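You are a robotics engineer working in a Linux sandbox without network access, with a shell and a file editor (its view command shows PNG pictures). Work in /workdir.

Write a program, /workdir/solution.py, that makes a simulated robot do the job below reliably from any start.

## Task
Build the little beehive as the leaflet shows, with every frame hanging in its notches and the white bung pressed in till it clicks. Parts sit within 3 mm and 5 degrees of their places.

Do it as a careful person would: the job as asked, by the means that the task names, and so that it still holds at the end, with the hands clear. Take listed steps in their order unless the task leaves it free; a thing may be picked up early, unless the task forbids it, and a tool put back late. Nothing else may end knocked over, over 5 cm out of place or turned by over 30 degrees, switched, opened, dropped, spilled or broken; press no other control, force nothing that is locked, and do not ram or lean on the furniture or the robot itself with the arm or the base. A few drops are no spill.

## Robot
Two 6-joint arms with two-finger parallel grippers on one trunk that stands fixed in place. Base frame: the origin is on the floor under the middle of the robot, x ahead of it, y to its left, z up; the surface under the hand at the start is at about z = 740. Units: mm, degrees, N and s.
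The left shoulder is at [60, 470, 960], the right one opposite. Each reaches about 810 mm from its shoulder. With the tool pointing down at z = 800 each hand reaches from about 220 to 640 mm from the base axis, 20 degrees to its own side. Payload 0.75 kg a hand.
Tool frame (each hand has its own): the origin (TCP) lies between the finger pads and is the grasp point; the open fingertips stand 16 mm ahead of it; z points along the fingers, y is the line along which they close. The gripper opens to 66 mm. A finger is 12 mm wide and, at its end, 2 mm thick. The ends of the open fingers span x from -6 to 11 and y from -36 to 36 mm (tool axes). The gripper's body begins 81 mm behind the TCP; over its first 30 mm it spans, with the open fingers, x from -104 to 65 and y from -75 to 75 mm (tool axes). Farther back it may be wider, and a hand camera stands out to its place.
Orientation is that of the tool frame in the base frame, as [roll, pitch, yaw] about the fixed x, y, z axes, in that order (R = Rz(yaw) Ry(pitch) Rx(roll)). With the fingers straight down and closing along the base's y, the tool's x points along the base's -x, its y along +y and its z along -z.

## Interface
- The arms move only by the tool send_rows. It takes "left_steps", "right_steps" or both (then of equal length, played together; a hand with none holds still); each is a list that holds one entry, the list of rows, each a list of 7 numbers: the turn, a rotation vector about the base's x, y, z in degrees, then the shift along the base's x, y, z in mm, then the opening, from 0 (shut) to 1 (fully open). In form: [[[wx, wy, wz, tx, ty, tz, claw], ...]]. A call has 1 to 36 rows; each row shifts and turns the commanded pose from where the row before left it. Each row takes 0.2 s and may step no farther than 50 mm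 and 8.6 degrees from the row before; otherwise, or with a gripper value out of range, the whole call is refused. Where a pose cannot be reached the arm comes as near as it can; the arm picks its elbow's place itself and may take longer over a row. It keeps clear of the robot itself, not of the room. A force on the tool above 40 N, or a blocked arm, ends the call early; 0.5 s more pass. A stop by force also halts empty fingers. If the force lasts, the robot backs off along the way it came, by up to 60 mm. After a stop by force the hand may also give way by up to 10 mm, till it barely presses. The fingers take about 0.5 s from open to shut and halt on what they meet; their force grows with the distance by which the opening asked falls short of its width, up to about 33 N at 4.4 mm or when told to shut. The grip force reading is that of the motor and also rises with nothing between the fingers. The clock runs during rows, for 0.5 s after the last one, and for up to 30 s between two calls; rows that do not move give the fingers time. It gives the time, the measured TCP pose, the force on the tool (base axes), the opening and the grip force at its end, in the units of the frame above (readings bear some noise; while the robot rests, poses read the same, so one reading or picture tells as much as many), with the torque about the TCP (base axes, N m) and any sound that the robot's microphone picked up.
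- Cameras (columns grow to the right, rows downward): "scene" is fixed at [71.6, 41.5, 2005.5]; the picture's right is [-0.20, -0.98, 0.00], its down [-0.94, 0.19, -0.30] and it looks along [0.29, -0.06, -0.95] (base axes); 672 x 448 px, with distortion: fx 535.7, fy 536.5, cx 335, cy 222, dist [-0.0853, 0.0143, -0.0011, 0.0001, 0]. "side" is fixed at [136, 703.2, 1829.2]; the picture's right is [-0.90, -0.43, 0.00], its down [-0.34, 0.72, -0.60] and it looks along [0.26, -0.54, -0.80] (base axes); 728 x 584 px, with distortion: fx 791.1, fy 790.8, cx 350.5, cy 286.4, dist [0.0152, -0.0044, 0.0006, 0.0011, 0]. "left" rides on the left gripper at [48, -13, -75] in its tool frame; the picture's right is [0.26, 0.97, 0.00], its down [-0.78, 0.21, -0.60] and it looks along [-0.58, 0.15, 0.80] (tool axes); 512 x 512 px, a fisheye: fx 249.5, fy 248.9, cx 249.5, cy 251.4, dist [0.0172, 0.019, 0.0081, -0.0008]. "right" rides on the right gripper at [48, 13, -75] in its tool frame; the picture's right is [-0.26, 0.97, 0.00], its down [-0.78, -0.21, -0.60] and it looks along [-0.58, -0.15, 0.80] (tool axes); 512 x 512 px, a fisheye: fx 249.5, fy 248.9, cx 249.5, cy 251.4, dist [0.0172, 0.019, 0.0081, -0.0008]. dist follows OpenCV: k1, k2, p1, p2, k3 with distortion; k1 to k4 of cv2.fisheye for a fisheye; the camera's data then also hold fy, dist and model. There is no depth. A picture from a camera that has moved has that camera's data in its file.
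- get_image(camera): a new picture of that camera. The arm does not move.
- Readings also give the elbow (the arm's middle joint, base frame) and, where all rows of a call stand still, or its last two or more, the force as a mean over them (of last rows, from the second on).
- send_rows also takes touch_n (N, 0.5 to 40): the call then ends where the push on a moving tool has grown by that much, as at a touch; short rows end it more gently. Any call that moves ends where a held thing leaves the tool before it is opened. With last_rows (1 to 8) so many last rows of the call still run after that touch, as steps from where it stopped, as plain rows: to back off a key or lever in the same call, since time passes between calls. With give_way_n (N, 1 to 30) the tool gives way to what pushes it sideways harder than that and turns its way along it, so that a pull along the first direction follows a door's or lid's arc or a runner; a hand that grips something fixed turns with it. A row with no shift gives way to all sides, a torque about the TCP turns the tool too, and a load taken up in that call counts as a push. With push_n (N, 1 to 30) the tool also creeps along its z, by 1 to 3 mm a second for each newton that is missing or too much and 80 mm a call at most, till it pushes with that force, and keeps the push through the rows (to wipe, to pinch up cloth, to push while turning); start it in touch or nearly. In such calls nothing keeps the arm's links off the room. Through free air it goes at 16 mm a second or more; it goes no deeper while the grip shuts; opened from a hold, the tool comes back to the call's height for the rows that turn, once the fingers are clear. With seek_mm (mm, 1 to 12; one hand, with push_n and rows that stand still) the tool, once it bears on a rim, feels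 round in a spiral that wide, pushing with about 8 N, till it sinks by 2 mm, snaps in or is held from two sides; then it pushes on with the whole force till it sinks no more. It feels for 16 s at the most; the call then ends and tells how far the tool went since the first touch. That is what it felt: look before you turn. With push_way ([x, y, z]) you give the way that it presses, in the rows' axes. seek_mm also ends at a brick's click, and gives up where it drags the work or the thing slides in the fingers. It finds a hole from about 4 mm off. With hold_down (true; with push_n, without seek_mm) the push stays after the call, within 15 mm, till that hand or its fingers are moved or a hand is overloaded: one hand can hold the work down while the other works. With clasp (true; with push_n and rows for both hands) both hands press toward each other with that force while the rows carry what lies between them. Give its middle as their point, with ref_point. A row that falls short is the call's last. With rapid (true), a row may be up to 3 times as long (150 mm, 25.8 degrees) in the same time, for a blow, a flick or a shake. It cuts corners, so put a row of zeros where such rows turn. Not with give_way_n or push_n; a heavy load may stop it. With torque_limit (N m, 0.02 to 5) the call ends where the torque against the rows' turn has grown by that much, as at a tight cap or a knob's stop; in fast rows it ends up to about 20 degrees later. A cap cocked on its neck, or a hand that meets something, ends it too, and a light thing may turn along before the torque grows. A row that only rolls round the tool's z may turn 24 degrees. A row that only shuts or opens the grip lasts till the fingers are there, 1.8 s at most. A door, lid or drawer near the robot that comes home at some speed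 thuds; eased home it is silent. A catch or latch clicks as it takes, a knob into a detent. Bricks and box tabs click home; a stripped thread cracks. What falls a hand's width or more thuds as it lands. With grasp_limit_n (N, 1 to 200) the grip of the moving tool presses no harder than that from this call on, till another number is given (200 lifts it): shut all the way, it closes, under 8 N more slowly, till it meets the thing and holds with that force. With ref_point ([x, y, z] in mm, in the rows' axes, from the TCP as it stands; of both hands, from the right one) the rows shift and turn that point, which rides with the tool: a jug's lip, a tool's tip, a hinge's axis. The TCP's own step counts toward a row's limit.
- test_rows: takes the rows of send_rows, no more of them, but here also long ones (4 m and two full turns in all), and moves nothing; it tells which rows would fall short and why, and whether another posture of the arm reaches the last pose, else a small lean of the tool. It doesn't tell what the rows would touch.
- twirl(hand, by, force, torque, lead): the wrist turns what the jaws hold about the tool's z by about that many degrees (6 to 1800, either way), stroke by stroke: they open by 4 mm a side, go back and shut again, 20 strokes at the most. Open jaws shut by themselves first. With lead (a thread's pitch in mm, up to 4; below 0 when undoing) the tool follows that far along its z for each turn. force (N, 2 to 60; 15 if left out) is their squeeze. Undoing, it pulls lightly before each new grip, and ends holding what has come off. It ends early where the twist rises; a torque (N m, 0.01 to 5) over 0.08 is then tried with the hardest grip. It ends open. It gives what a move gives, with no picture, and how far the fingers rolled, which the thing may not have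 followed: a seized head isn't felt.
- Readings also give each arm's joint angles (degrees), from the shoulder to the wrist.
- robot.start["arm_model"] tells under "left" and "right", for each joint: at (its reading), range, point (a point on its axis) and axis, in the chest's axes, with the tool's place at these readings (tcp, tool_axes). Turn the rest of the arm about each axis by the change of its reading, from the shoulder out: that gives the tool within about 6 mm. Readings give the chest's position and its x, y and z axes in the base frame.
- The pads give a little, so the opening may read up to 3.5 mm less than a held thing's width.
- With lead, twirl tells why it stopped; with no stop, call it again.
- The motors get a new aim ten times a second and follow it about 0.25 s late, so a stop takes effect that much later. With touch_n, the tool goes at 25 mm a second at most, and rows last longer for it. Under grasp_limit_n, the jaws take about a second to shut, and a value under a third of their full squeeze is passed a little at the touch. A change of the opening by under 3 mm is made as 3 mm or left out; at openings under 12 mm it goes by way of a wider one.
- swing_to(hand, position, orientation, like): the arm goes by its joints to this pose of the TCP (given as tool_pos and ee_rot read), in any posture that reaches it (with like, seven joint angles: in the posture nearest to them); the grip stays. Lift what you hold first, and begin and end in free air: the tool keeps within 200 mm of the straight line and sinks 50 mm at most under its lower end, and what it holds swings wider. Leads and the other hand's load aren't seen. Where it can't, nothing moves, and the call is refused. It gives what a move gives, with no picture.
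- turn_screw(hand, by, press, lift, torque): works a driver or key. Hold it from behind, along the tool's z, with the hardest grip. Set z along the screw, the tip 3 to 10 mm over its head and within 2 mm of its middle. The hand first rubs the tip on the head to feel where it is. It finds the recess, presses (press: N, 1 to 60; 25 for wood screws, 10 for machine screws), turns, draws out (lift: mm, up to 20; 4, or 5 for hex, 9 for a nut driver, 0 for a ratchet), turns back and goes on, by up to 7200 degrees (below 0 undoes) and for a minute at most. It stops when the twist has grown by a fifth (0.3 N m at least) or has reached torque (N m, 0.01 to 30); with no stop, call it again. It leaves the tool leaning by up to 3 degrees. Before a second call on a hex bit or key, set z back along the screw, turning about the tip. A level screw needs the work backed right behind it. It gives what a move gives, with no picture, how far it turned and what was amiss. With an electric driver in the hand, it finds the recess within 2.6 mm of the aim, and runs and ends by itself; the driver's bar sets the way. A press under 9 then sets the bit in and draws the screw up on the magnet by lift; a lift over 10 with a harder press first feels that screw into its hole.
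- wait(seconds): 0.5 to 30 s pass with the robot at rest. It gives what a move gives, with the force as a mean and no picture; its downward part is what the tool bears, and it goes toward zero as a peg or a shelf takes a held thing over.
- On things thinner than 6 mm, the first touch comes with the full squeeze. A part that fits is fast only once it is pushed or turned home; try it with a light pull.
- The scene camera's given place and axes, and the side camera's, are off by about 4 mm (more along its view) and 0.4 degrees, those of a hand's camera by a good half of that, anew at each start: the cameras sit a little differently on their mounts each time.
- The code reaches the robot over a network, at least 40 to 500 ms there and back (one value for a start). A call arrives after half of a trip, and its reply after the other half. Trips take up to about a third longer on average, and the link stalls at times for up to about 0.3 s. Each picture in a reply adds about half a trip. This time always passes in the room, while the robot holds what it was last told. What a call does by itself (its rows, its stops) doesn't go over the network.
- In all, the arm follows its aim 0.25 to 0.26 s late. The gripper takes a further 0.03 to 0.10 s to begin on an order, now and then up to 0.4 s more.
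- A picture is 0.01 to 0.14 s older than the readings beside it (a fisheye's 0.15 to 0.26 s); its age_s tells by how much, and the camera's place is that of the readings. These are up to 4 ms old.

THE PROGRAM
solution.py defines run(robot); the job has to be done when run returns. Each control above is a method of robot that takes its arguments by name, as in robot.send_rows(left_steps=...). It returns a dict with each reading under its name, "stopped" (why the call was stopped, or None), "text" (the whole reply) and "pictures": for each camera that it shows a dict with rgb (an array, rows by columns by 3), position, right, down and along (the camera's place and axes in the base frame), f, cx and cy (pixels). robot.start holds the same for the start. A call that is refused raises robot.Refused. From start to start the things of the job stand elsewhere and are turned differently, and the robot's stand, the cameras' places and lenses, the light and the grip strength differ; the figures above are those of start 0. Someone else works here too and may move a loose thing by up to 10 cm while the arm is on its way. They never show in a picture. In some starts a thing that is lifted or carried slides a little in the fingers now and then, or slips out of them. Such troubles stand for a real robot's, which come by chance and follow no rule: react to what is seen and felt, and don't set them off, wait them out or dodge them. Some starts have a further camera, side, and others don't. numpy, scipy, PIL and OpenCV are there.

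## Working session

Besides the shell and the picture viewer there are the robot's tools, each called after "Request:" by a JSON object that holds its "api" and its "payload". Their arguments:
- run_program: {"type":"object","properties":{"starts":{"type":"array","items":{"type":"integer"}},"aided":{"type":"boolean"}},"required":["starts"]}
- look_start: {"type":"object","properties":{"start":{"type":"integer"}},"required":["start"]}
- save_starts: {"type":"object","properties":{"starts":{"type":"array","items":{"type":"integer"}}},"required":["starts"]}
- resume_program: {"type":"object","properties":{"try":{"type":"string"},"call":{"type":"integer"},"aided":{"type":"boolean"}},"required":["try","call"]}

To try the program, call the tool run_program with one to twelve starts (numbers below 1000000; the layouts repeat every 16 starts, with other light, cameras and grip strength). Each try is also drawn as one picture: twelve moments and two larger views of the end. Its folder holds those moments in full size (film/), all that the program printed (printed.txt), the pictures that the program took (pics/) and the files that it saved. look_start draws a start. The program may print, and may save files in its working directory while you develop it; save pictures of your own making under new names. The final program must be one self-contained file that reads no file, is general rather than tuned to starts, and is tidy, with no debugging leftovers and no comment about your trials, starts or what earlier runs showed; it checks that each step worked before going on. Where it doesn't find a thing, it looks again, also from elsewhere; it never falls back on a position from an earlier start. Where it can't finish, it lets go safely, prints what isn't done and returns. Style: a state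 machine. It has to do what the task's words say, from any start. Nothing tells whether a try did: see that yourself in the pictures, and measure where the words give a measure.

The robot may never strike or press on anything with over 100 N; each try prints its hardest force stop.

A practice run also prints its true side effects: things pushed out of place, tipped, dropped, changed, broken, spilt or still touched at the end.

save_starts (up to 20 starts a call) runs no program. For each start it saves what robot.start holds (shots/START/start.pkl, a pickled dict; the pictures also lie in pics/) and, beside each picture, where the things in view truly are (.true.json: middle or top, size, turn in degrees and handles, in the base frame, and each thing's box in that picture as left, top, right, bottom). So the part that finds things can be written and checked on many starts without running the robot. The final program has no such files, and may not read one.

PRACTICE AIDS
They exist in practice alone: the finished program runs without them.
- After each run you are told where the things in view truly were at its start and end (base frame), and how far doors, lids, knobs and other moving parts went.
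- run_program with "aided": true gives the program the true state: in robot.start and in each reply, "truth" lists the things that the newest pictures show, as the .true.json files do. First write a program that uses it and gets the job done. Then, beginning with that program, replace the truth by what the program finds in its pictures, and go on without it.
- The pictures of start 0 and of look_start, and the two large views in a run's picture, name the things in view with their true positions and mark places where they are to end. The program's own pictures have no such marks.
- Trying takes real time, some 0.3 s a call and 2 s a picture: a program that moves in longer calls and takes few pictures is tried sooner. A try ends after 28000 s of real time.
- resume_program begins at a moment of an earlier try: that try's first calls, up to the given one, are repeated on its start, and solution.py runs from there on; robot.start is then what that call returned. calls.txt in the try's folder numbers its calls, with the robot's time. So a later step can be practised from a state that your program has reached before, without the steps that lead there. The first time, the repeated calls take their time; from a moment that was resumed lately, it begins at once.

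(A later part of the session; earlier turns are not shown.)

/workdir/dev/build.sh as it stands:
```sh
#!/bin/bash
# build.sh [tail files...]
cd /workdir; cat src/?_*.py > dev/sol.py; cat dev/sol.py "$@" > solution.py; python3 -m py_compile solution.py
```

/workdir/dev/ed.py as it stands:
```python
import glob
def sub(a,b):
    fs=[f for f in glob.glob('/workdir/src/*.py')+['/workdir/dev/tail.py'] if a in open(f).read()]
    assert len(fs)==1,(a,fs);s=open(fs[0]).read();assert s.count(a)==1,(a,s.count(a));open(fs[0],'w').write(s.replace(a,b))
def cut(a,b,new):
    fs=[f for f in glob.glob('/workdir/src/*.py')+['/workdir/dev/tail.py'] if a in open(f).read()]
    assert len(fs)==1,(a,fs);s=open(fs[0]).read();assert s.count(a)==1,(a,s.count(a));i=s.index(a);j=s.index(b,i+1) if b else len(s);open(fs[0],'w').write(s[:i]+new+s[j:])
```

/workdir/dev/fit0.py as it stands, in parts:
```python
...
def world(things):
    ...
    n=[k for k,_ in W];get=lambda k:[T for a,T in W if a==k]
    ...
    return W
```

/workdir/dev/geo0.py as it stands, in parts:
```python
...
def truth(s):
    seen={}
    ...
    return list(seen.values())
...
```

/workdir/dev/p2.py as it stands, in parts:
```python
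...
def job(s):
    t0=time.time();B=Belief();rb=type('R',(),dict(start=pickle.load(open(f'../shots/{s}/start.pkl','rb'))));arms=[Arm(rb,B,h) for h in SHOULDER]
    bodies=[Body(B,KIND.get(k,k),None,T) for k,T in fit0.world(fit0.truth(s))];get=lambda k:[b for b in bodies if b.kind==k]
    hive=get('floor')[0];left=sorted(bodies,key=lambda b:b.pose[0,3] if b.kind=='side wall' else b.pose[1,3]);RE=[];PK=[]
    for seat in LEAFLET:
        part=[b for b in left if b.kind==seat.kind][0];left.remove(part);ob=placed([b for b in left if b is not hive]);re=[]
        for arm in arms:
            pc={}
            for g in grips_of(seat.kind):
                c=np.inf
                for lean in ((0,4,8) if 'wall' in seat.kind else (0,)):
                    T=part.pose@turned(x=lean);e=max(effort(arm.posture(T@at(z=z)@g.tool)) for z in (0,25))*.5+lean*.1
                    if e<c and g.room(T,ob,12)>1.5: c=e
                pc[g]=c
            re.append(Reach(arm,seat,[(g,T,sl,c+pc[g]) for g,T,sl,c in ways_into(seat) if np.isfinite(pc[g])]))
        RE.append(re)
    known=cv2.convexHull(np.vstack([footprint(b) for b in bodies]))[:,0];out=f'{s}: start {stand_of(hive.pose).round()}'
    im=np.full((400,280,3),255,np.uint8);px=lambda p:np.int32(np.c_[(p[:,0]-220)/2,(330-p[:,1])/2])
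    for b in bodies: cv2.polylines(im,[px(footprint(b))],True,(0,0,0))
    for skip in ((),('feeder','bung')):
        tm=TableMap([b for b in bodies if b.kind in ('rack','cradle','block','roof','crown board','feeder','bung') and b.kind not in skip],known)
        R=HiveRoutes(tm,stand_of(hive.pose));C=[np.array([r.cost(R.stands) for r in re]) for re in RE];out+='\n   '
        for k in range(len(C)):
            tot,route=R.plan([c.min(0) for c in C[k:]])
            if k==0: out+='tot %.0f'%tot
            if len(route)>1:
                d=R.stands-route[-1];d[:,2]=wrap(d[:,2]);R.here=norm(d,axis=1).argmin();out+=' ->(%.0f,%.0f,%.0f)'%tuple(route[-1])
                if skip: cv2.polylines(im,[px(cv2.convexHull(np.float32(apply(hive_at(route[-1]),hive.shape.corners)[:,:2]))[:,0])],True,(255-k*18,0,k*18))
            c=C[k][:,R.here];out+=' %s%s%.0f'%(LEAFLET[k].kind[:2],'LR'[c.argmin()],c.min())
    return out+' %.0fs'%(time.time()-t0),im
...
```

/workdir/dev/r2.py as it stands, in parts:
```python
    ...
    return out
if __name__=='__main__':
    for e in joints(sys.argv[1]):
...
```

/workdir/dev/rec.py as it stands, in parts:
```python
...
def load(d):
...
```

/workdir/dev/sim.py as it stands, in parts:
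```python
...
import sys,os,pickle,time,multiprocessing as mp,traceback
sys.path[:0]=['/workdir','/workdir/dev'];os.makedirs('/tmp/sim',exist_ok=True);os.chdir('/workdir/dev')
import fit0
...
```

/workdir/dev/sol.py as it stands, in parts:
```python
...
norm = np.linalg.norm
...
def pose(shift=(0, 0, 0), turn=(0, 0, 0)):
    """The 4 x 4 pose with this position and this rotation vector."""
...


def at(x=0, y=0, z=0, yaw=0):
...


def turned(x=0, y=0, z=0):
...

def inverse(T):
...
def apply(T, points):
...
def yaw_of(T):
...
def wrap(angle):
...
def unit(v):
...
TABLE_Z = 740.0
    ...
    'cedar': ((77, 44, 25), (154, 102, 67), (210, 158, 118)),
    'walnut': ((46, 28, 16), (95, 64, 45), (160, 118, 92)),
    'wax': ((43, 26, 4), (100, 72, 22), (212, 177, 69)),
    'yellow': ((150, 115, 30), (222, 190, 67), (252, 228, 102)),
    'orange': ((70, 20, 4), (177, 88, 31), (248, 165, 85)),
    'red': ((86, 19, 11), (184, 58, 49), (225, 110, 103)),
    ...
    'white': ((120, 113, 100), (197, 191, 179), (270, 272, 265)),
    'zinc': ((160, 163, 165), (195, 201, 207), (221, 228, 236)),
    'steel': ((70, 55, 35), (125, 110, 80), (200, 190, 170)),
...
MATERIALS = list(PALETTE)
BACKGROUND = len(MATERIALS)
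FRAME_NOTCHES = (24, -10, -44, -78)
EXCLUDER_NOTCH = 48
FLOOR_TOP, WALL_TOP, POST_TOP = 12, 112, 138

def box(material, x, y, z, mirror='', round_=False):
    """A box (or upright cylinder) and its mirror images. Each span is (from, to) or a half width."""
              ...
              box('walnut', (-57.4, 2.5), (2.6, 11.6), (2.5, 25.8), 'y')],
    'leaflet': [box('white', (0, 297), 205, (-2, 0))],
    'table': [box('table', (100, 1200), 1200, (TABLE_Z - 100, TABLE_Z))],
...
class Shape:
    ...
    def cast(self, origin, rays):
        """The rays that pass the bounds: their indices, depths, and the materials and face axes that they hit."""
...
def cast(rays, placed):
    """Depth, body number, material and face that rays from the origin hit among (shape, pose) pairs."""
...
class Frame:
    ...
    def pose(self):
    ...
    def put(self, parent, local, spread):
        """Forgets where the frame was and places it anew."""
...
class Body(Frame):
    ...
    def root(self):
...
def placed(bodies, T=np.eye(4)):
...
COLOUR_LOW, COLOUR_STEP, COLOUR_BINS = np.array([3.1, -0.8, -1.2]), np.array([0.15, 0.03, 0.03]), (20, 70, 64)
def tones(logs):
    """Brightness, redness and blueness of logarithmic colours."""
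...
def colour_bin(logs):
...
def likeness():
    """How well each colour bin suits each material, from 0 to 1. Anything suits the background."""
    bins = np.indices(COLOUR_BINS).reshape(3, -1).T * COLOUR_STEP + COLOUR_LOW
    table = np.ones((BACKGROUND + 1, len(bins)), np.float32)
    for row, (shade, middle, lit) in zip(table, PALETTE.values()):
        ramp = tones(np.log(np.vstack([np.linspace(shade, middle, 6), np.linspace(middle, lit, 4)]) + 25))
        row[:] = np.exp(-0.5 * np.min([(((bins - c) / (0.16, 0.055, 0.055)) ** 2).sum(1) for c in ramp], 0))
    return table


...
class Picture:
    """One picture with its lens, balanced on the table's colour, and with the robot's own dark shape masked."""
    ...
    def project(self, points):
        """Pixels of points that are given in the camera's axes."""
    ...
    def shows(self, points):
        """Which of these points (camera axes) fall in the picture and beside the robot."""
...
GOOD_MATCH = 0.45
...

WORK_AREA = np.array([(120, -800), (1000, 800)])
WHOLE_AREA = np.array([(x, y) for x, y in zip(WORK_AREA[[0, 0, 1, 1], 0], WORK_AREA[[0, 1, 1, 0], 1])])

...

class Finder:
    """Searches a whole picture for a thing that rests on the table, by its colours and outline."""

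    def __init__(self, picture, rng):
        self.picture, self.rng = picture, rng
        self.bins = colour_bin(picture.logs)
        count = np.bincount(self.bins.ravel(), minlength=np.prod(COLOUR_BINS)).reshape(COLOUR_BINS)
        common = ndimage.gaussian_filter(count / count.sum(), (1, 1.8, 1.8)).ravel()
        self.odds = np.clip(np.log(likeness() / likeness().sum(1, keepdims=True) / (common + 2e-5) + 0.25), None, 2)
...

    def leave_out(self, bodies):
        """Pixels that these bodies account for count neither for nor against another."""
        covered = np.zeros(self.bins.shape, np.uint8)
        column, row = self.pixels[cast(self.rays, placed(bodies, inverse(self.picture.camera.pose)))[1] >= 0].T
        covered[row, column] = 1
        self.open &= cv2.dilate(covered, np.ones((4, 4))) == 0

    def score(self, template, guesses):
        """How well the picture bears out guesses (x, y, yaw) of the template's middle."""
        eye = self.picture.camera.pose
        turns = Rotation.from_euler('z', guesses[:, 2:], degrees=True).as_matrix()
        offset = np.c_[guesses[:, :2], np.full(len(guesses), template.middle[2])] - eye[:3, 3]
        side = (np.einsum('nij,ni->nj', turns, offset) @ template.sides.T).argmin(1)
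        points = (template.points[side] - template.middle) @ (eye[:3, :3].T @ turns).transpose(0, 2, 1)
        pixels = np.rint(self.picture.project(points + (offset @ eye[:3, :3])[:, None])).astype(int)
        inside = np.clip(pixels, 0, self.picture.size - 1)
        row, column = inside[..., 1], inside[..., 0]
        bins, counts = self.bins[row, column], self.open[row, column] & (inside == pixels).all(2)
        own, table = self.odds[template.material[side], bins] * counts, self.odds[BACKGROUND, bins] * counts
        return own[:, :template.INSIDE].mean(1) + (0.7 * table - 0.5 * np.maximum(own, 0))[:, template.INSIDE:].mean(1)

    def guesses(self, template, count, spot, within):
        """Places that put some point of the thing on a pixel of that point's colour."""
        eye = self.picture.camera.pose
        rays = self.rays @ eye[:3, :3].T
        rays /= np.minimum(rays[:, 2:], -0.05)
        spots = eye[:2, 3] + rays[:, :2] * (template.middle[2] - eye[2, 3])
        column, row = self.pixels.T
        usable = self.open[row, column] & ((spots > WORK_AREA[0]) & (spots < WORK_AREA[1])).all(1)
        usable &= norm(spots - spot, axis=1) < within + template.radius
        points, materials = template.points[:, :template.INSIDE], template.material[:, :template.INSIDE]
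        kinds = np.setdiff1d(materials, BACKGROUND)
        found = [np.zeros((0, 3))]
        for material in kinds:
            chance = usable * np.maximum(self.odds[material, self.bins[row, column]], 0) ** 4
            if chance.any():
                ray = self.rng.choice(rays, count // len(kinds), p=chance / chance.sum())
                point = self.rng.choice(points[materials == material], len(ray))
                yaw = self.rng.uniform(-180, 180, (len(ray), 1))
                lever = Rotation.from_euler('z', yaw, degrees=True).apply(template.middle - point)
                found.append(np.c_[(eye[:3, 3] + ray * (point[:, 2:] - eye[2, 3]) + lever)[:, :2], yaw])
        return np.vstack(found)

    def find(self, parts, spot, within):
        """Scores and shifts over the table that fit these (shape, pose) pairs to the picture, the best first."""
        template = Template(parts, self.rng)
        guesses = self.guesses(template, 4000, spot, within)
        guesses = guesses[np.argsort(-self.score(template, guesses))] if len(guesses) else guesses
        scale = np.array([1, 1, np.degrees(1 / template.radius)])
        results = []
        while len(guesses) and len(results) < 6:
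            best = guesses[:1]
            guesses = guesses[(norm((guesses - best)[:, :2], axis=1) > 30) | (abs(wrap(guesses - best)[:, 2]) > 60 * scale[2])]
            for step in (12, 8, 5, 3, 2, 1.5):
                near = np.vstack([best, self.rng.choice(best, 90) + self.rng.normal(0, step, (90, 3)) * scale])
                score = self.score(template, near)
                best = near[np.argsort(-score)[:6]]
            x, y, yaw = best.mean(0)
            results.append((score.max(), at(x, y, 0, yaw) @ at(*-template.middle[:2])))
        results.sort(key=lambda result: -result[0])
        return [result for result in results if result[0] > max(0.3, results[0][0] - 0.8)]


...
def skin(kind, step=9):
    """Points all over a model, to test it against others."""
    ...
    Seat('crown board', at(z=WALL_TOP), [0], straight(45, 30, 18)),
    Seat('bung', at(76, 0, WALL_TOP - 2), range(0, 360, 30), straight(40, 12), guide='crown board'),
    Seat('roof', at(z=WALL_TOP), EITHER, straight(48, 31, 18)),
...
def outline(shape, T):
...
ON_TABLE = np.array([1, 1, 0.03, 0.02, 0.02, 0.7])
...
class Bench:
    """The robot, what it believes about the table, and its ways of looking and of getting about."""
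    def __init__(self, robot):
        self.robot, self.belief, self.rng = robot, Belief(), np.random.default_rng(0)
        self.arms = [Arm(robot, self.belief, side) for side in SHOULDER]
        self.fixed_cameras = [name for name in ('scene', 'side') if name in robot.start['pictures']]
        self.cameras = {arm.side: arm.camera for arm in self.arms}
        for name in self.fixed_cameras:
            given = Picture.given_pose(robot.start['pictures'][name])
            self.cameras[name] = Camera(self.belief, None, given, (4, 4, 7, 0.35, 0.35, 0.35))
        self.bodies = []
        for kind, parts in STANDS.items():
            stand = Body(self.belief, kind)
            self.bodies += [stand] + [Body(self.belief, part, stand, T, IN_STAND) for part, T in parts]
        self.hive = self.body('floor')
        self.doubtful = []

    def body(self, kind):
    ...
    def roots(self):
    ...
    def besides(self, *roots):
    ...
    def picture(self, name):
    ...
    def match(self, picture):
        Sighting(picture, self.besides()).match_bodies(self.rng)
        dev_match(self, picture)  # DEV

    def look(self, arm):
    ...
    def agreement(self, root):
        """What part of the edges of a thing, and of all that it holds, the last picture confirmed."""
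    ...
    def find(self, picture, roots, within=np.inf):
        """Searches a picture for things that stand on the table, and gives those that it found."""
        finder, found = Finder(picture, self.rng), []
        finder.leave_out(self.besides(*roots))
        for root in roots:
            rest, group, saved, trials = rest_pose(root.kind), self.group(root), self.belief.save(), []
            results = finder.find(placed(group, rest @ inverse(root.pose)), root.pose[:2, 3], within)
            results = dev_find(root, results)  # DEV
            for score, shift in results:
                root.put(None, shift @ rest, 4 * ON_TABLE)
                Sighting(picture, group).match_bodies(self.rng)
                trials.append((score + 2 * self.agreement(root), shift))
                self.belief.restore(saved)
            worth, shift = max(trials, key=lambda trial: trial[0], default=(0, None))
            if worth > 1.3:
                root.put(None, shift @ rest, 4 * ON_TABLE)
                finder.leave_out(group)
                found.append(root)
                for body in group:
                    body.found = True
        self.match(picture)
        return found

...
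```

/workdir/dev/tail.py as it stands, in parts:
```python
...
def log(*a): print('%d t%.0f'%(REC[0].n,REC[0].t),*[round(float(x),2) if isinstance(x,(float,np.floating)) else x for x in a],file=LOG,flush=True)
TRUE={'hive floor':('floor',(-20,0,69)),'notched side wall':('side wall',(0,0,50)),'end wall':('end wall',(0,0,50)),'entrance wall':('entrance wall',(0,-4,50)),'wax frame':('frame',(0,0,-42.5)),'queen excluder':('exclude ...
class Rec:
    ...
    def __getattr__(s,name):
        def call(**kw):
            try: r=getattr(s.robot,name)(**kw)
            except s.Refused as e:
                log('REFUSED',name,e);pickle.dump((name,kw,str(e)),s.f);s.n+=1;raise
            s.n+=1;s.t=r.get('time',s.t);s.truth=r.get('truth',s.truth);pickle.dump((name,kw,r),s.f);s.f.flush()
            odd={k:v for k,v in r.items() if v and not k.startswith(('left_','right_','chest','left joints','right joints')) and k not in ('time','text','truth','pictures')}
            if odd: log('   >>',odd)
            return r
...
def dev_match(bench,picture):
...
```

View /workdir/dev/a.png

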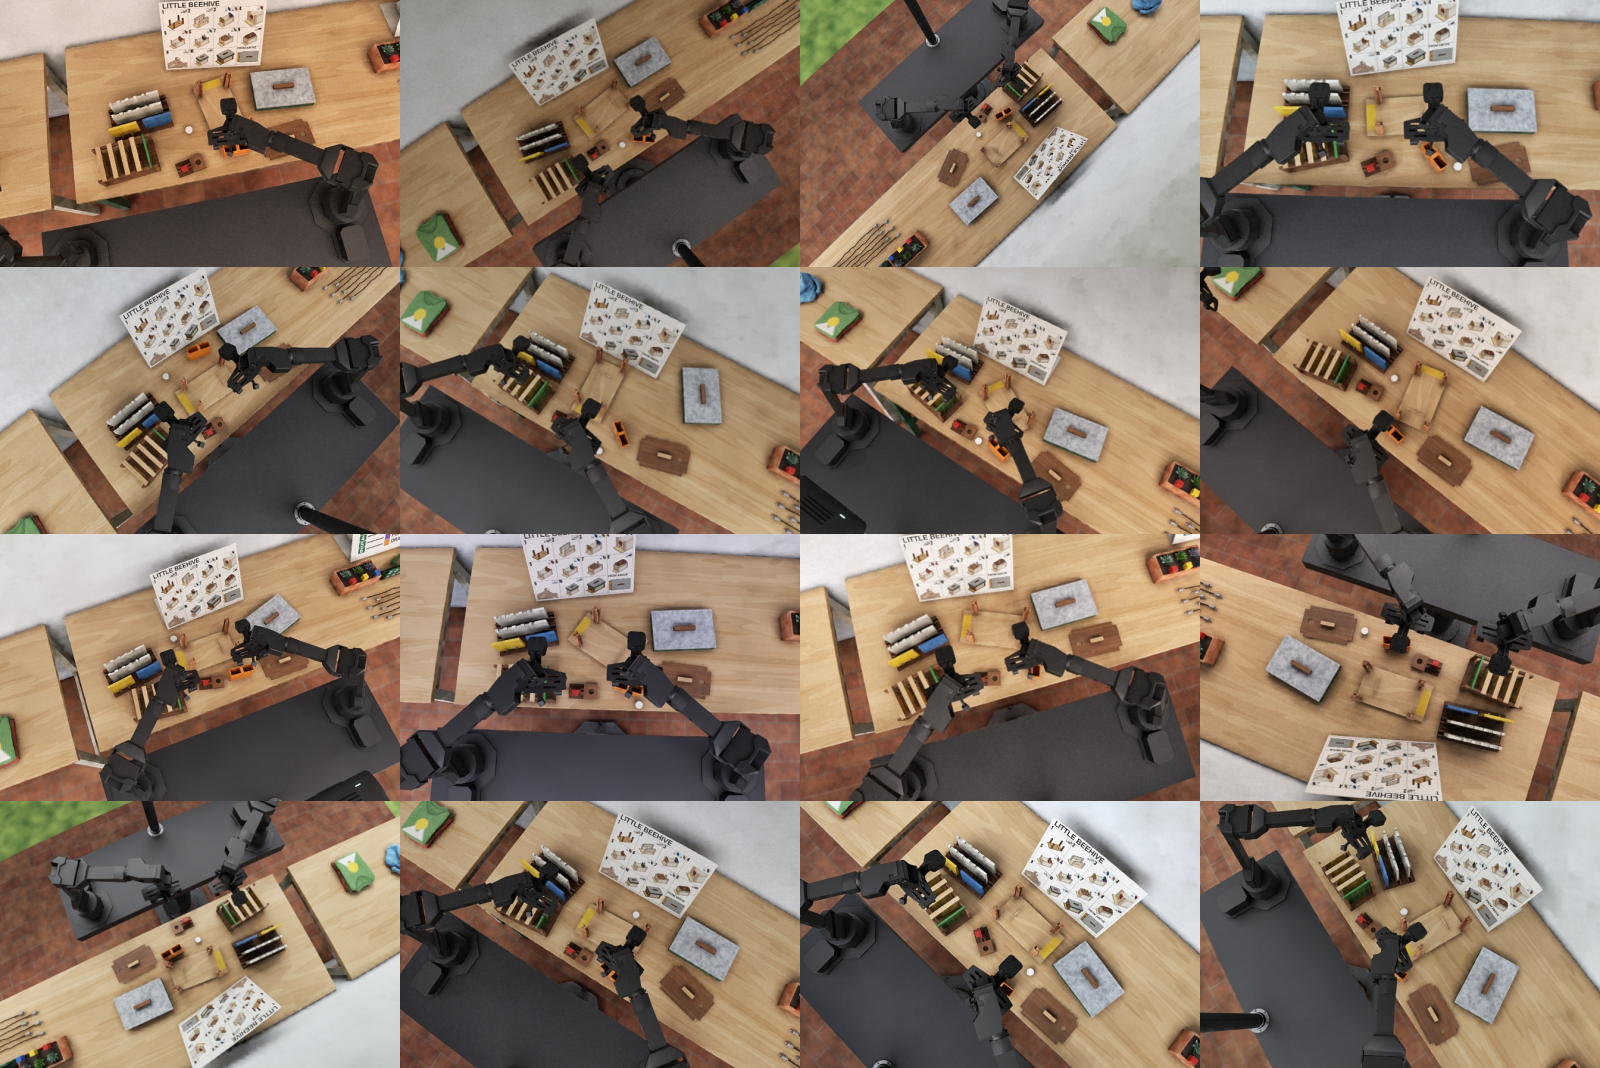

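```bash
cd /workdir/dev && export OMP_NUM_THREADS=1 OPENBLAS_NUM_THREADS=1; cat > d2.py <<'E'
"""finder test: d2.py cam (start|run)..."""
import sys,os,pickle,time,multiprocessing as mp,types
sys.path[:0]=['/workdir','/workdir/dev'];import fit0,rec
os.makedirs('/tmp/sim',exist_ok=True);os.chdir('/tmp/sim');import solution as S;from solution import *;os.chdir('/workdir/dev')
KIND={'side':'side wall','end':'end wall','entrance':'entrance wall','crown':'crown board'}
def setup(s,cam):
    if s.isdigit(): st=pickle.load(open(f'../shots/{s}/start.pkl','rb'));shot=st['pictures'].get(cam);n=int(s)
    else:
        f=open(f'../runs/{s}/rec.pkl','rb');R=[pickle.load(f) for _ in range(6)];st=R[0][2];shot=next((r[2]['pictures'][cam] for r in R if r[1].get('camera')==cam),None);n=int(s.split('start')[1])
    if shot is None: return None,None,None
    B=Bench(types.SimpleNamespace(start=st));return B,Picture(shot,B.cameras[cam]),{KIND.get(k,k):T for k,T in fit0.world(fit0.truth(n if n<32 else n%16))}
def job(a):
    s,cam=a;t0=time.time();B,pic,W=setup(s,cam);sc={}
    if B is None: return
    S.dev_find=lambda root,res:(sc.__setitem__(root.kind,res),res)[1];S.dev_match=lambda *a:0
    B.find(pic,B.roots());out=f'{s}'
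    for b in B.roots():
        k=b.kind;r=sc[k];v=f'{k[:3]}({r[0][0] if r else 0:.1f},{B.agreement(b):.1f})'
        if k in W:
            c=apply(inverse(pic.camera.pose)@W[k],skin(k,20));vis=pic.shows(c).mean()
            dy=wrap(yaw_of(b.pose)-yaw_of(W[k]));dy=0 if k=='bung' else wrap(2*dy)/2 if k in('roof','feeder') else dy;d=norm((b.pose-W[k])[:2,3])
            if not b.found: out+=f' -{v} vis{vis:.1f}' if vis>.6 else ''
            elif d>25 or abs(dy)>6: out+=f' BAD {v} {d:.0f},{dy:.0f} vis{vis:.1f}'
        else: out+=f' {v}'+(f'[{b.pose[0,3]:.0f},{b.pose[1,3]:.0f},{yaw_of(b.pose):.0f}]' if b.found else ' MISSED')
    return out
if __name__=='__main__':
    for r in mp.Pool(2).imap(job,[(s,sys.argv[1]) for s in sys.argv[2:]]):
        if r: print(r,flush=True)
E
python3 - <<'E'
from ed import *
sub("'leaflet': [box('white', (0, 297), 205, (-2, 0))]","'leaflet': [box('white', (0, 298), 209, (-2, 0))]")
sub("def guesses(self, template, count, spot, within):","def guesses(self, template, count, spot, within, turn):")
sub("yaw = self.rng.uniform(-180, 180, (len(ray), 1))","yaw = self.rng.uniform(-turn, turn, (len(ray), 1))")
sub("def find(self, parts, spot, within):","def find(self, parts, spot, within, turn):")
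sub("self.guesses(template, 4000, spot, within)","self.guesses(template, 4000, spot, within, turn)")
sub("results = finder.find(placed(group, rest @ inverse(root.pose)), root.pose[:2, 3], within)","turn = 30 if root.kind == 'leaflet' else 180        # a leaflet faces its reader\n            results = finder.find(placed(group, rest @ inverse(root.pose)), root.pose[:2, 3], within, turn)")
E
./build.sh dev/tail.py; time python3 d2.py scene 010_start4 010_start13 009_start6 009_start9 $(seq 0 31)
```

```text
010_start4 lea(0.7,0.7)[697,-158,-7]
010_start13 lea(1.0,0.5)[668,-21,-3]
009_start6 lea(0.7,0.7)[708,113,1] BAD cro(1.0,0.2) 662,9 vis1.0
009_start9 lea(1.0,0.8)[748,89,11] BAD bun(1.5,0.6) 891,0 vis1.0
0 lea(1.1,0.9)[739,-154,-9] BAD cro(0.8,0.3) 250,-106 vis0.5
1 lea(1.1,0.5)[722,11,-6] BAD cro(1.0,0.2) 240,-148 vis0.8 BAD fee(0.7,0.6) 26,77 vis0.6
2 lea(1.1,1.0)[720,-6,4] -rac(0.3,0.0) vis1.0 BAD cro(1.3,0.9) 9,180 vis1.0
3 lea(1.3,1.0)[684,-54,9] BAD bun(1.5,0.4) 669,0 vis0.9
4 lea(0.7,0.8)[694,-128,-3] BAD cra(0.7,0.5) 52,0 vis0.7 BAD cro(1.1,0.1) 745,171 vis0.2
5 lea(0.9,0.2)[694,-43,-1] BAD blo(0.8,0.6) 315,-4 vis0.2 BAD bun(1.5,0.7) 863,0 vis0.4
6 lea(0.7,0.9)[712,112,2] -cra(0.5,0.0) vis0.7 -cro(0.9,0.0) vis0.9
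7 lea(0.9,0.3)[780,-74,5] BAD cro(1.3,0.9) 15,180 vis1.0
8 lea(0.9,0.8)[725,-96,6] -cro(0.9,0.0) vis0.6
9 lea(1.1,0.9)[746,88,10] BAD bun(1.7,0.6) 892,0 vis1.0
10 lea(1.4,0.7)[752,91,-3] -cro(0.9,0.0) vis1.0 BAD bun(1.6,0.5) 933,0 vis0.0
11 lea(1.4,0.9)[725,-55,16] BAD fee(0.5,0.3) 2,8 vis0.3
12 lea(0.8,0.9)[739,-118,12] -rac(0.3,0.0) vis1.0 BAD cro(0.9,0.2) 306,-165 vis1.0 BAD bun(1.2,0.4) 731,0 vis1.0
13 lea(1.1,0.2)[666,-25,1] BAD cro(1.1,0.2) 722,153 vis1.0
14 lea(0.9,1.0)[720,-48,2] BAD cro(1.4,0.8) 5,-180 vis1.0
15 lea(0.9,0.7)[765,73,1]
16 lea(1.2,0.9)[739,-154,-10] -rac(0.3,0.0) vis1.0 BAD cro(1.1,0.1) 47,3 vis1.0
17 lea(0.7,0.0) MISSED BAD cro(1.0,0.1) 675,-12 vis1.0 BAD bun(1.4,0.2) 823,0 vis0.4
18 lea(0.8,1.0)[728,-23,7] BAD cro(1.4,0.9) 10,180 vis1.0 BAD bun(1.6,0.1) 865,0 vis0.0
19 lea(0.9,1.0)[669,-57,11]
20 lea(1.2,0.5)[684,-124,-3] -fee(0.0,0.0) vis1.0
21 lea(0.8,0.9)[716,-53,0] -flo(0.7,0.0) vis0.7 BAD bun(1.7,0.6) 843,0 vis0.1
22 lea(0.9,0.2)[725,112,-3] -cro(0.9,0.0) vis1.0 BAD bun(1.5,0.7) 778,0 vis0.1
23 lea(0.8,0.9)[804,-68,7] BAD cra(0.5,0.5) 39,0 vis0.6 -cro(0.8,0.0) vis0.8 BAD fee(0.5,0.7) 13,-12 vis0.3 BAD bun(1.6,0.5) 679,0 vis1.0
24 lea(0.8,1.0)[730,-98,3] -roo(0.3,0.0) vis1.0 -rac(0.0,0.0) vis1.0 BAD cro(1.0,0.2) 671,164 vis1.0 BAD bun(0.8,0.7) 562,0 vis1.0
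25 lea(0.7,1.0)[739,80,7] BAD cro(1.1,0.1) 610,28 vis1.0 BAD blo(0.7,0.3) 174,-5 vis0.0 BAD bun(1.6,0.3) 643,0 vis1.0
26 lea(1.2,0.9)[740,77,-7] BAD bun(1.6,0.6) 873,0 vis0.1
27 lea(0.8,0.7)[715,-71,15] BAD cro(1.5,0.9) 3,180 vis1.0
28 lea(1.5,0.0)[697,-123,9]
29 lea(0.8,1.0)[692,-15,1] -roo(0.3,0.0) vis1.0 BAD cro(1.1,0.3) 783,-174 vis1.0 BAD fee(0.4,0.1) 45,-1 vis0.6 BAD bun(1.4,0.1) 727,0 vis1.0
30 lea(0.7,0.8)[728,-57,3] BAD cro(1.1,0.1) 708,160 vis0.8 BAD blo(0.8,0.3) 6,-14 vis0.4 BAD bun(1.5,0.2) 892,0 vis1.0
31 lea(0.8,0.5)[727,10,-1] BAD cro(1.3,0.2) 679,164 vis1.0
real	1m51.315s
user	3m22.663s
sys	0m13.919s
```

```bash
cd /workdir/dev && export OMP_NUM_THREADS=1 OPENBLAS_NUM_THREADS=1; cat > d3.py <<'E'
from d2 import *
A=[]
for s in sys.argv[2:]:
    B,pic,W=setup(s,sys.argv[1]);im=np.uint8(np.clip(np.exp(pic.logs)-25,0,255))[:,:,::-1].copy()
    e=cv2.morphologyEx(pic.hidden,cv2.MORPH_GRADIENT,np.ones((2,2)))>0;im[e]=(255,255,0)
    c=pic.project(apply(inverse(pic.camera.pose),(500,-50,740)));A.append(cv2.resize(cv2.getRectSubPix(im,(400,320),tuple(c)),None,fx=1.3,fy=1.3,interpolation=cv2.INTER_CUBIC));print(s,pic.camera.tint*100)
cv2.imwrite('a.png',np.vstack([np.hstack(A[i:i+3]) for i in range(0,len(A),3)]))
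E
python3 d3.py scene 24 20 12 2 29 13
```

```text
24 [ 16.5 -32.5]
20 [ 17.5 -24.5]
12 [ 11.5 -22.5]
2 [ 18.5 -27.5]
29 [ 16.5 -33.5]
13 [ 16.5 -27.5]
```

View /workdir/dev/a.png

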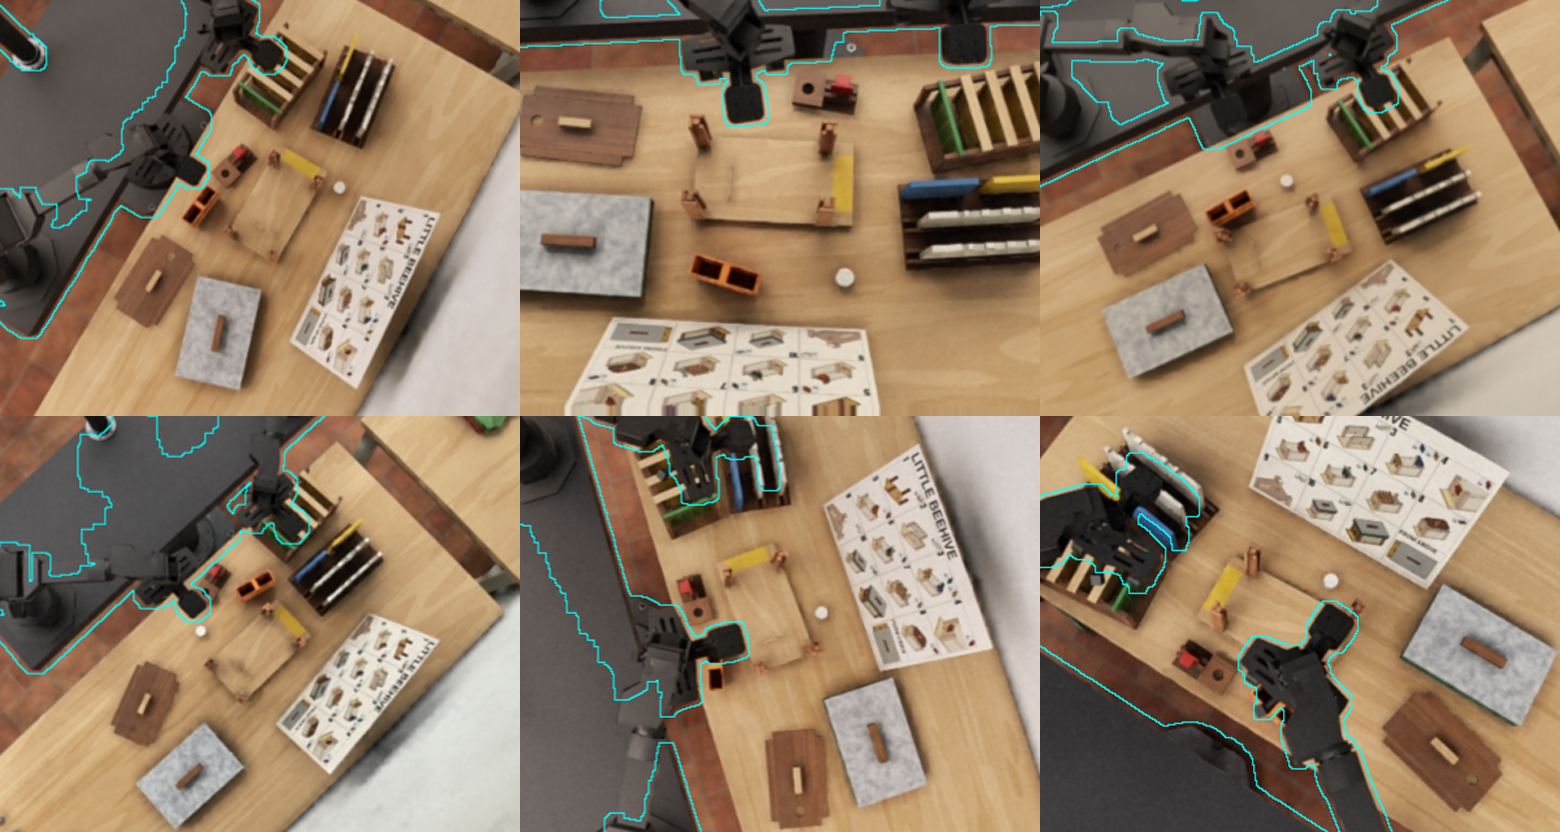

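```bash
cd /workdir/dev && export OMP_NUM_THREADS=1 OPENBLAS_NUM_THREADS=1; python3 - <<'E'
from ed import *
sub("'walnut': ((46, 28, 16),","'walnut': ((26, 14, 9),")
sub("'orange': ((70, 20, 4),","'orange': ((35, 8, 3),")
sub("'wax': ((43, 26, 4),","'wax': ((35, 22, 4),")
sub("'zinc': ((160, 163, 165), (195, 201, 207), (221, 228, 236)),","'zinc': ((140, 143, 150), (190, 196, 203), (221, 228, 236)),")
sub("ramp = tones(np.log(np.vstack([np.linspace(shade, middle, 6), np.linspace(middle, lit, 4)]) + 25))","ramp = tones(np.log(np.vstack([np.linspace(shade, middle, 10), np.linspace(middle, lit, 5)]) + 25))")
cut("class Finder:","    def leave_out",'''def table_spots(picture, rays, height=TABLE_Z):
    eye = picture.camera.pose
    rays = rays @ eye[:3, :3].T
    return eye[:2, 3] + rays[:, :2] * (height - eye[2, 3]) / np.minimum(rays[:, 2:], -0.05)


def table_outline(picture):
    """The convex outline of the wood that a picture shows in front of the robot."""
    wood = np.uint8(likeness()[MATERIALS.index('table'), colour_bin(picture.logs)] > 0.3)
    label = cv2.connectedComponents(cv2.morphologyEx(wood, cv2.MORPH_OPEN, np.ones((9, 9))))[1]
    row, column = np.nonzero(label)
    spots, label = table_spots(picture, picture.rays(np.c_[column, row])), label[row, column]
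    near = np.isin(label, label[norm(spots - WORK_AREA.mean(0), axis=1) < 400])
    return cv2.convexHull(np.float32(spots[near & margin_in(WHOLE_AREA, spots, 0)]))[:, 0]


def margin_in(hull, spots, margin):
    """Which spots lie so far inside a convex outline."""
    inward = unit(np.roll(hull, -1, 0) - hull)[:, ::-1] * (-1, 1)
    return (spots @ inward.T - (hull * inward).sum(1)).min(1) > margin


class Finder:
    """Searches a whole picture for a thing that rests on the table, by its colours and outline."""

    def __init__(self, picture, table, rng):
        self.picture, self.table, self.rng = picture, table, rng
        self.bins = colour_bin(picture.logs)
        self.pixels = np.indices(self.bins.shape)[::-1, ::2, ::2].reshape(2, -1).T
        self.rays = picture.rays(self.pixels)
        self.open = picture.hidden == 0
        over_table = margin_in(table, table_spots(picture, self.rays), 0)
        count = np.bincount(self.bins[::2, ::2].ravel(), over_table + 0.01, np.prod(COLOUR_BINS)).reshape(COLOUR_BINS)
        common = ndimage.gaussian_filter(count / count.sum(), (1, 1.8, 1.8)).ravel()
        bare = likeness()[MATERIALS.index('table')] ** 0.3
        self.odds = np.minimum(np.log(likeness() / likeness().sum(1, keepdims=True) / (common + 2e-5) + 0.8 - 0.55 * bare), 2)
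        self.odds[BACKGROUND] = 2 * bare - 1

''')
sub("WHOLE_AREA = np.array([(x, y) for x, y in zip(WORK_AREA[[0, 0, 1, 1], 0], WORK_AREA[[0, 1, 1, 0], 1])])","WHOLE_AREA = np.c_[WORK_AREA[[0, 1, 1, 0], 0], WORK_AREA[[0, 0, 1, 1], 1]]")
cut('''        eye = self.picture.camera.pose
        rays = self.rays @ eye[:3, :3].T
        rays /=''',"        points, materials = template","""        spots = table_spots(self.picture, self.rays, template.middle[2])
        column, row = self.pixels.T
        usable = self.open[row, column] & margin_in(self.table, spots, -20)
        usable &= norm(spots - spot, axis=1) < within + template.radius
""")
sub("ray = self.rng.choice(rays, count // len(kinds), p=chance / chance.sum())","rays = self.rng.choice(self.rays, count // len(kinds), p=chance / chance.sum())")
sub("point = self.rng.choice(points[materials == material], len(ray))","point = self.rng.choice(points[materials == material], len(rays))")
sub("(-turn, turn, (len(ray), 1))","(-turn, turn, (len(rays), 1))")
sub("""found.append(np.c_[(eye[:3, 3] + ray * (point[:, 2:] - eye[2, 3]) + lever)[:, :2], yaw])
        return np.vstack(found)""","""found.append(np.c_[table_spots(self.picture, rays, point[:, 2:]) + lever[:, :2], yaw])
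        found = np.vstack(found)
        return found[margin_in(self.table, found[:, :2], 5) & (norm(found[:, :2] - spot, axis=1) < within)]""")
sub("finder, found = Finder(picture, self.rng), []","finder, found = Finder(picture, self.table, self.rng), []")
sub("""        self.doubtful = []
""","""        self.table = table_outline(Picture(robot.start['pictures']['scene'], self.cameras['scene']))
        self.doubtful, self.hole_votes = [], 0
""")
sub("""        dev_match(self, picture)  # DEV
""","""        self.orient_crown(picture)
        dev_match(self, picture)  # DEV

    def orient_crown(self, picture):
        \"\"\"The crown board's ends look alike but for the hole, so each picture votes on where that is.\"\"\"
        crown, eye = self.body('crown board'), inverse(picture.camera.pose)
        if crown.parent or crown.match < GOOD_MATCH:
            return
        patch = np.array(list(itertools.product(np.arange(-14, 15, 2) + HOLE_X, range(-14, 15, 2), [5.8])))
        points = apply(eye @ crown.pose, np.vstack([patch, patch * (-1, 1, 1)]))
        if picture.shows(points).all() and (cast(unit(points), placed(self.besides(crown), eye))[0] > norm(points, axis=1)).all():
            logs = cv2.remap(picture.logs, np.float32(picture.project(points).reshape(2, -1, 2)), None, cv2.INTER_LINEAR)
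            with_hole, without = norm(tones(logs).std(1) * (1, 3, 3), axis=1)
            self.hole_votes += np.log(with_hole / without) * picture.focal[0] / norm(points[0])
            if self.hole_votes < 0:
                crown.put(None, crown.local @ turned(z=180), 4 * ON_TABLE)
            self.hole_votes = 0.8 * abs(self.hole_votes)
""")
sub("EXCLUDER_NOTCH = 48\n","EXCLUDER_NOTCH, HOLE_X = 48, 76\n")
sub("at(76, 0, WALL_TOP - 2)","at(HOLE_X, 0, WALL_TOP - 2)")
sub("""                trials.append((score + 2 * self.agreement(root), shift))
""","""                trials.append((score + 3 * self.agreement(root), shift))
""")
sub("if worth > 1.3:","if worth > 1.8:")
E
./build.sh dev/tail.py; time python3 d2.py scene 010_start4 010_start13 009_start6 009_start9 $(seq 0 31)
```

```text
010_start4 lea(1.0,0.8)[695,-126,-2]
010_start13 lea(1.2,0.5)[670,-21,-3] -cro(0.9,0.0) vis1.0
009_start6 lea(1.1,0.8)[711,104,3] BAD cro(0.7,0.5) 43,180 vis1.0
009_start9 lea(1.2,0.7)[750,93,8] BAD cro(0.9,0.4) 55,-180 vis1.0
0 lea(1.3,1.0)[740,-157,-8]
1 lea(1.3,0.3)[720,9,-3] BAD cro(1.0,0.5) 57,-179 vis0.8
2 lea(1.6,1.0)[719,-6,5] BAD blo(1.8,0.7) 7,7 vis0.8
3 lea(1.4,1.0)[682,-53,10]
4 lea(1.0,1.0)[694,-130,-5]
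5 lea(1.2,0.6)[706,-37,-1] BAD bun(1.5,0.6) 832,0 vis0.4
6 lea(1.2,0.6)[709,71,4] -cro(0.7,0.0) vis0.9
7 lea(1.1,0.2)[787,-76,7] BAD flo(1.3,0.2) 33,-10 vis1.0
8 lea(1.1,1.0)[733,-91,3] -cro(0.7,0.0) vis0.7
9 lea(1.2,0.7)[745,92,13] BAD cro(1.0,0.1) 45,-1 vis0.7
10 lea(1.4,0.7)[755,87,-7] BAD bun(1.6,0.1) 930,0 vis0.0
11 lea(1.4,0.9)[725,-55,16]
12 lea(0.9,0.0) MISSED -roo(0.6,0.0) vis1.0 BAD bun(1.5,0.8) 405,0 vis1.0
13 lea(1.2,0.8)[689,-21,3]
14 lea(1.2,0.9)[718,-47,4]
15 lea(1.2,0.8)[761,12,1]
16 lea(1.3,0.9)[739,-153,-10]
17 lea(1.0,0.8)[751,8,-1] BAD cro(0.9,0.1) 703,164 vis1.0 BAD bun(1.6,0.5) 735,0 vis0.4
18 lea(1.1,1.0)[730,-23,7] BAD bun(1.7,0.6) 862,0 vis0.0
19 lea(1.2,1.0)[669,-56,11]
20 lea(1.0,0.6)[685,-124,-5]
21 lea(1.1,0.9)[717,-52,-0] -flo(0.6,0.0) vis0.7 BAD bun(1.5,0.7) 842,0 vis0.1
22 lea(1.0,1.0)[737,105,1] BAD fee(0.4,0.7) 13,7 vis0.0 BAD bun(1.5,0.2) 979,0 vis0.1
23 lea(1.0,0.8)[804,-72,8] BAD cra(0.5,0.4) 41,0 vis0.7 -cro(0.7,0.0) vis0.8
24 lea(1.5,1.0)[729,-99,3]
25 lea(1.1,1.0)[743,74,8]
26 lea(1.3,1.0)[741,77,-7] BAD bun(1.6,0.5) 937,0 vis0.1
27 lea(1.1,0.9)[723,-63,14] BAD blo(0.5,0.6) 48,89 vis0.2
28 lea(1.3,0.0)[702,-116,7]
29 lea(1.3,1.0)[692,-16,1] BAD cro(1.0,0.3) 821,-173 vis1.0
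30 lea(1.1,0.8)[729,-52,3] -cro(0.8,0.0) vis0.8 BAD blo(0.7,0.8) 5,-180 vis0.4
31 lea(1.2,0.5)[736,10,-1]
real	1m43.433s
user	3m10.849s
sys	0m9.619s
```

```bash
cd /workdir/dev && export OMP_NUM_THREADS=1 OPENBLAS_NUM_THREADS=1; python3 - <<'E'
from ed import *
cut("        bare = likeness()","    def leave_out","""        telling = likeness() / likeness().sum(1, keepdims=True) / (common + 2e-5)
        bare = likeness()[MATERIALS.index('table')] ** 0.3
        self.odds = np.minimum(np.log(telling + 0.25 + (1 - bare) * likeness() ** 0.15), 2)
        self.odds[BACKGROUND] = 2 * bare - 1

""")
sub("WORK_AREA = np.array([(120, -800), (1000, 800)])","WORK_AREA = np.array([(120, -700), (1000, 600)])")
E
sed -i 's/^    c=pic.project/    H=np.vstack([np.linspace(a,b,9) for a,b in zip(B.table,np.roll(B.table,-1,0))]);cv2.polylines(im,[np.int32(pic.project(apply(inverse(pic.camera.pose),np.c_[H,H[:,0]*0+740])))],1,(255,0,255))\n&/; s/(400,320),tuple(c)),None,fx=1.3,fy=1.3/(600,440),tuple(c)),None,fx=.8,fy=.8/' d3.py
./build.sh dev/tail.py; python3 d3.py scene 12 29 17 010_start13 7 15;  python3 d2.py scene 010_start13 009_start6 009_start9 1 6 7 8 9 12 17 21 23 24 29 30
```

```text
12 [ 11.5 -22.5]
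29 [ 16.5 -33.5]
17 [ 14.5 -27.5]
010_start13 [ 16.5 -27.5]
7 [ 23.5 -33.5]
15 [ 16.5 -29.5]
010_start13 lea(1.2,0.5)[670,-21,-1]
009_start6 lea(1.4,1.0)[708,111,2] -cro(0.7,0.0) vis1.0
009_start9 lea(1.2,0.7)[750,92,8]
1 lea(1.4,0.3)[720,9,-3] BAD cro(0.8,0.5) 41,179 vis0.8 BAD fee(0.7,0.8) 33,-77 vis0.7
6 lea(1.4,0.6)[711,72,4] -cra(0.4,0.0) vis0.7
7 lea(1.1,0.2)[778,-73,5]
8 lea(1.1,1.0)[732,-90,3] -cro(0.8,0.0) vis0.7
9 lea(1.2,0.9)[746,88,11]
12 lea(0.9,0.9)[738,-120,11]
17 lea(1.0,0.8)[751,7,-1] -cro(1.0,0.0) vis1.0 BAD bun(1.2,0.2) 746,0 vis0.4
21 lea(1.1,0.9)[717,-52,0] BAD cra(0.7,0.5) 30,-0 vis0.4 BAD bun(1.4,0.7) 843,0 vis0.1
23 lea(1.0,0.4)[795,-63,-2] BAD cra(0.5,0.4) 41,1 vis0.7 -cro(0.7,0.0) vis0.8
24 lea(1.5,1.0)[730,-99,3]
29 lea(1.3,1.0)[692,-17,-0] -cro(0.9,0.0) vis1.0
30 lea(1.1,0.7)[728,-11,1] -cro(0.8,0.0) vis0.8
```

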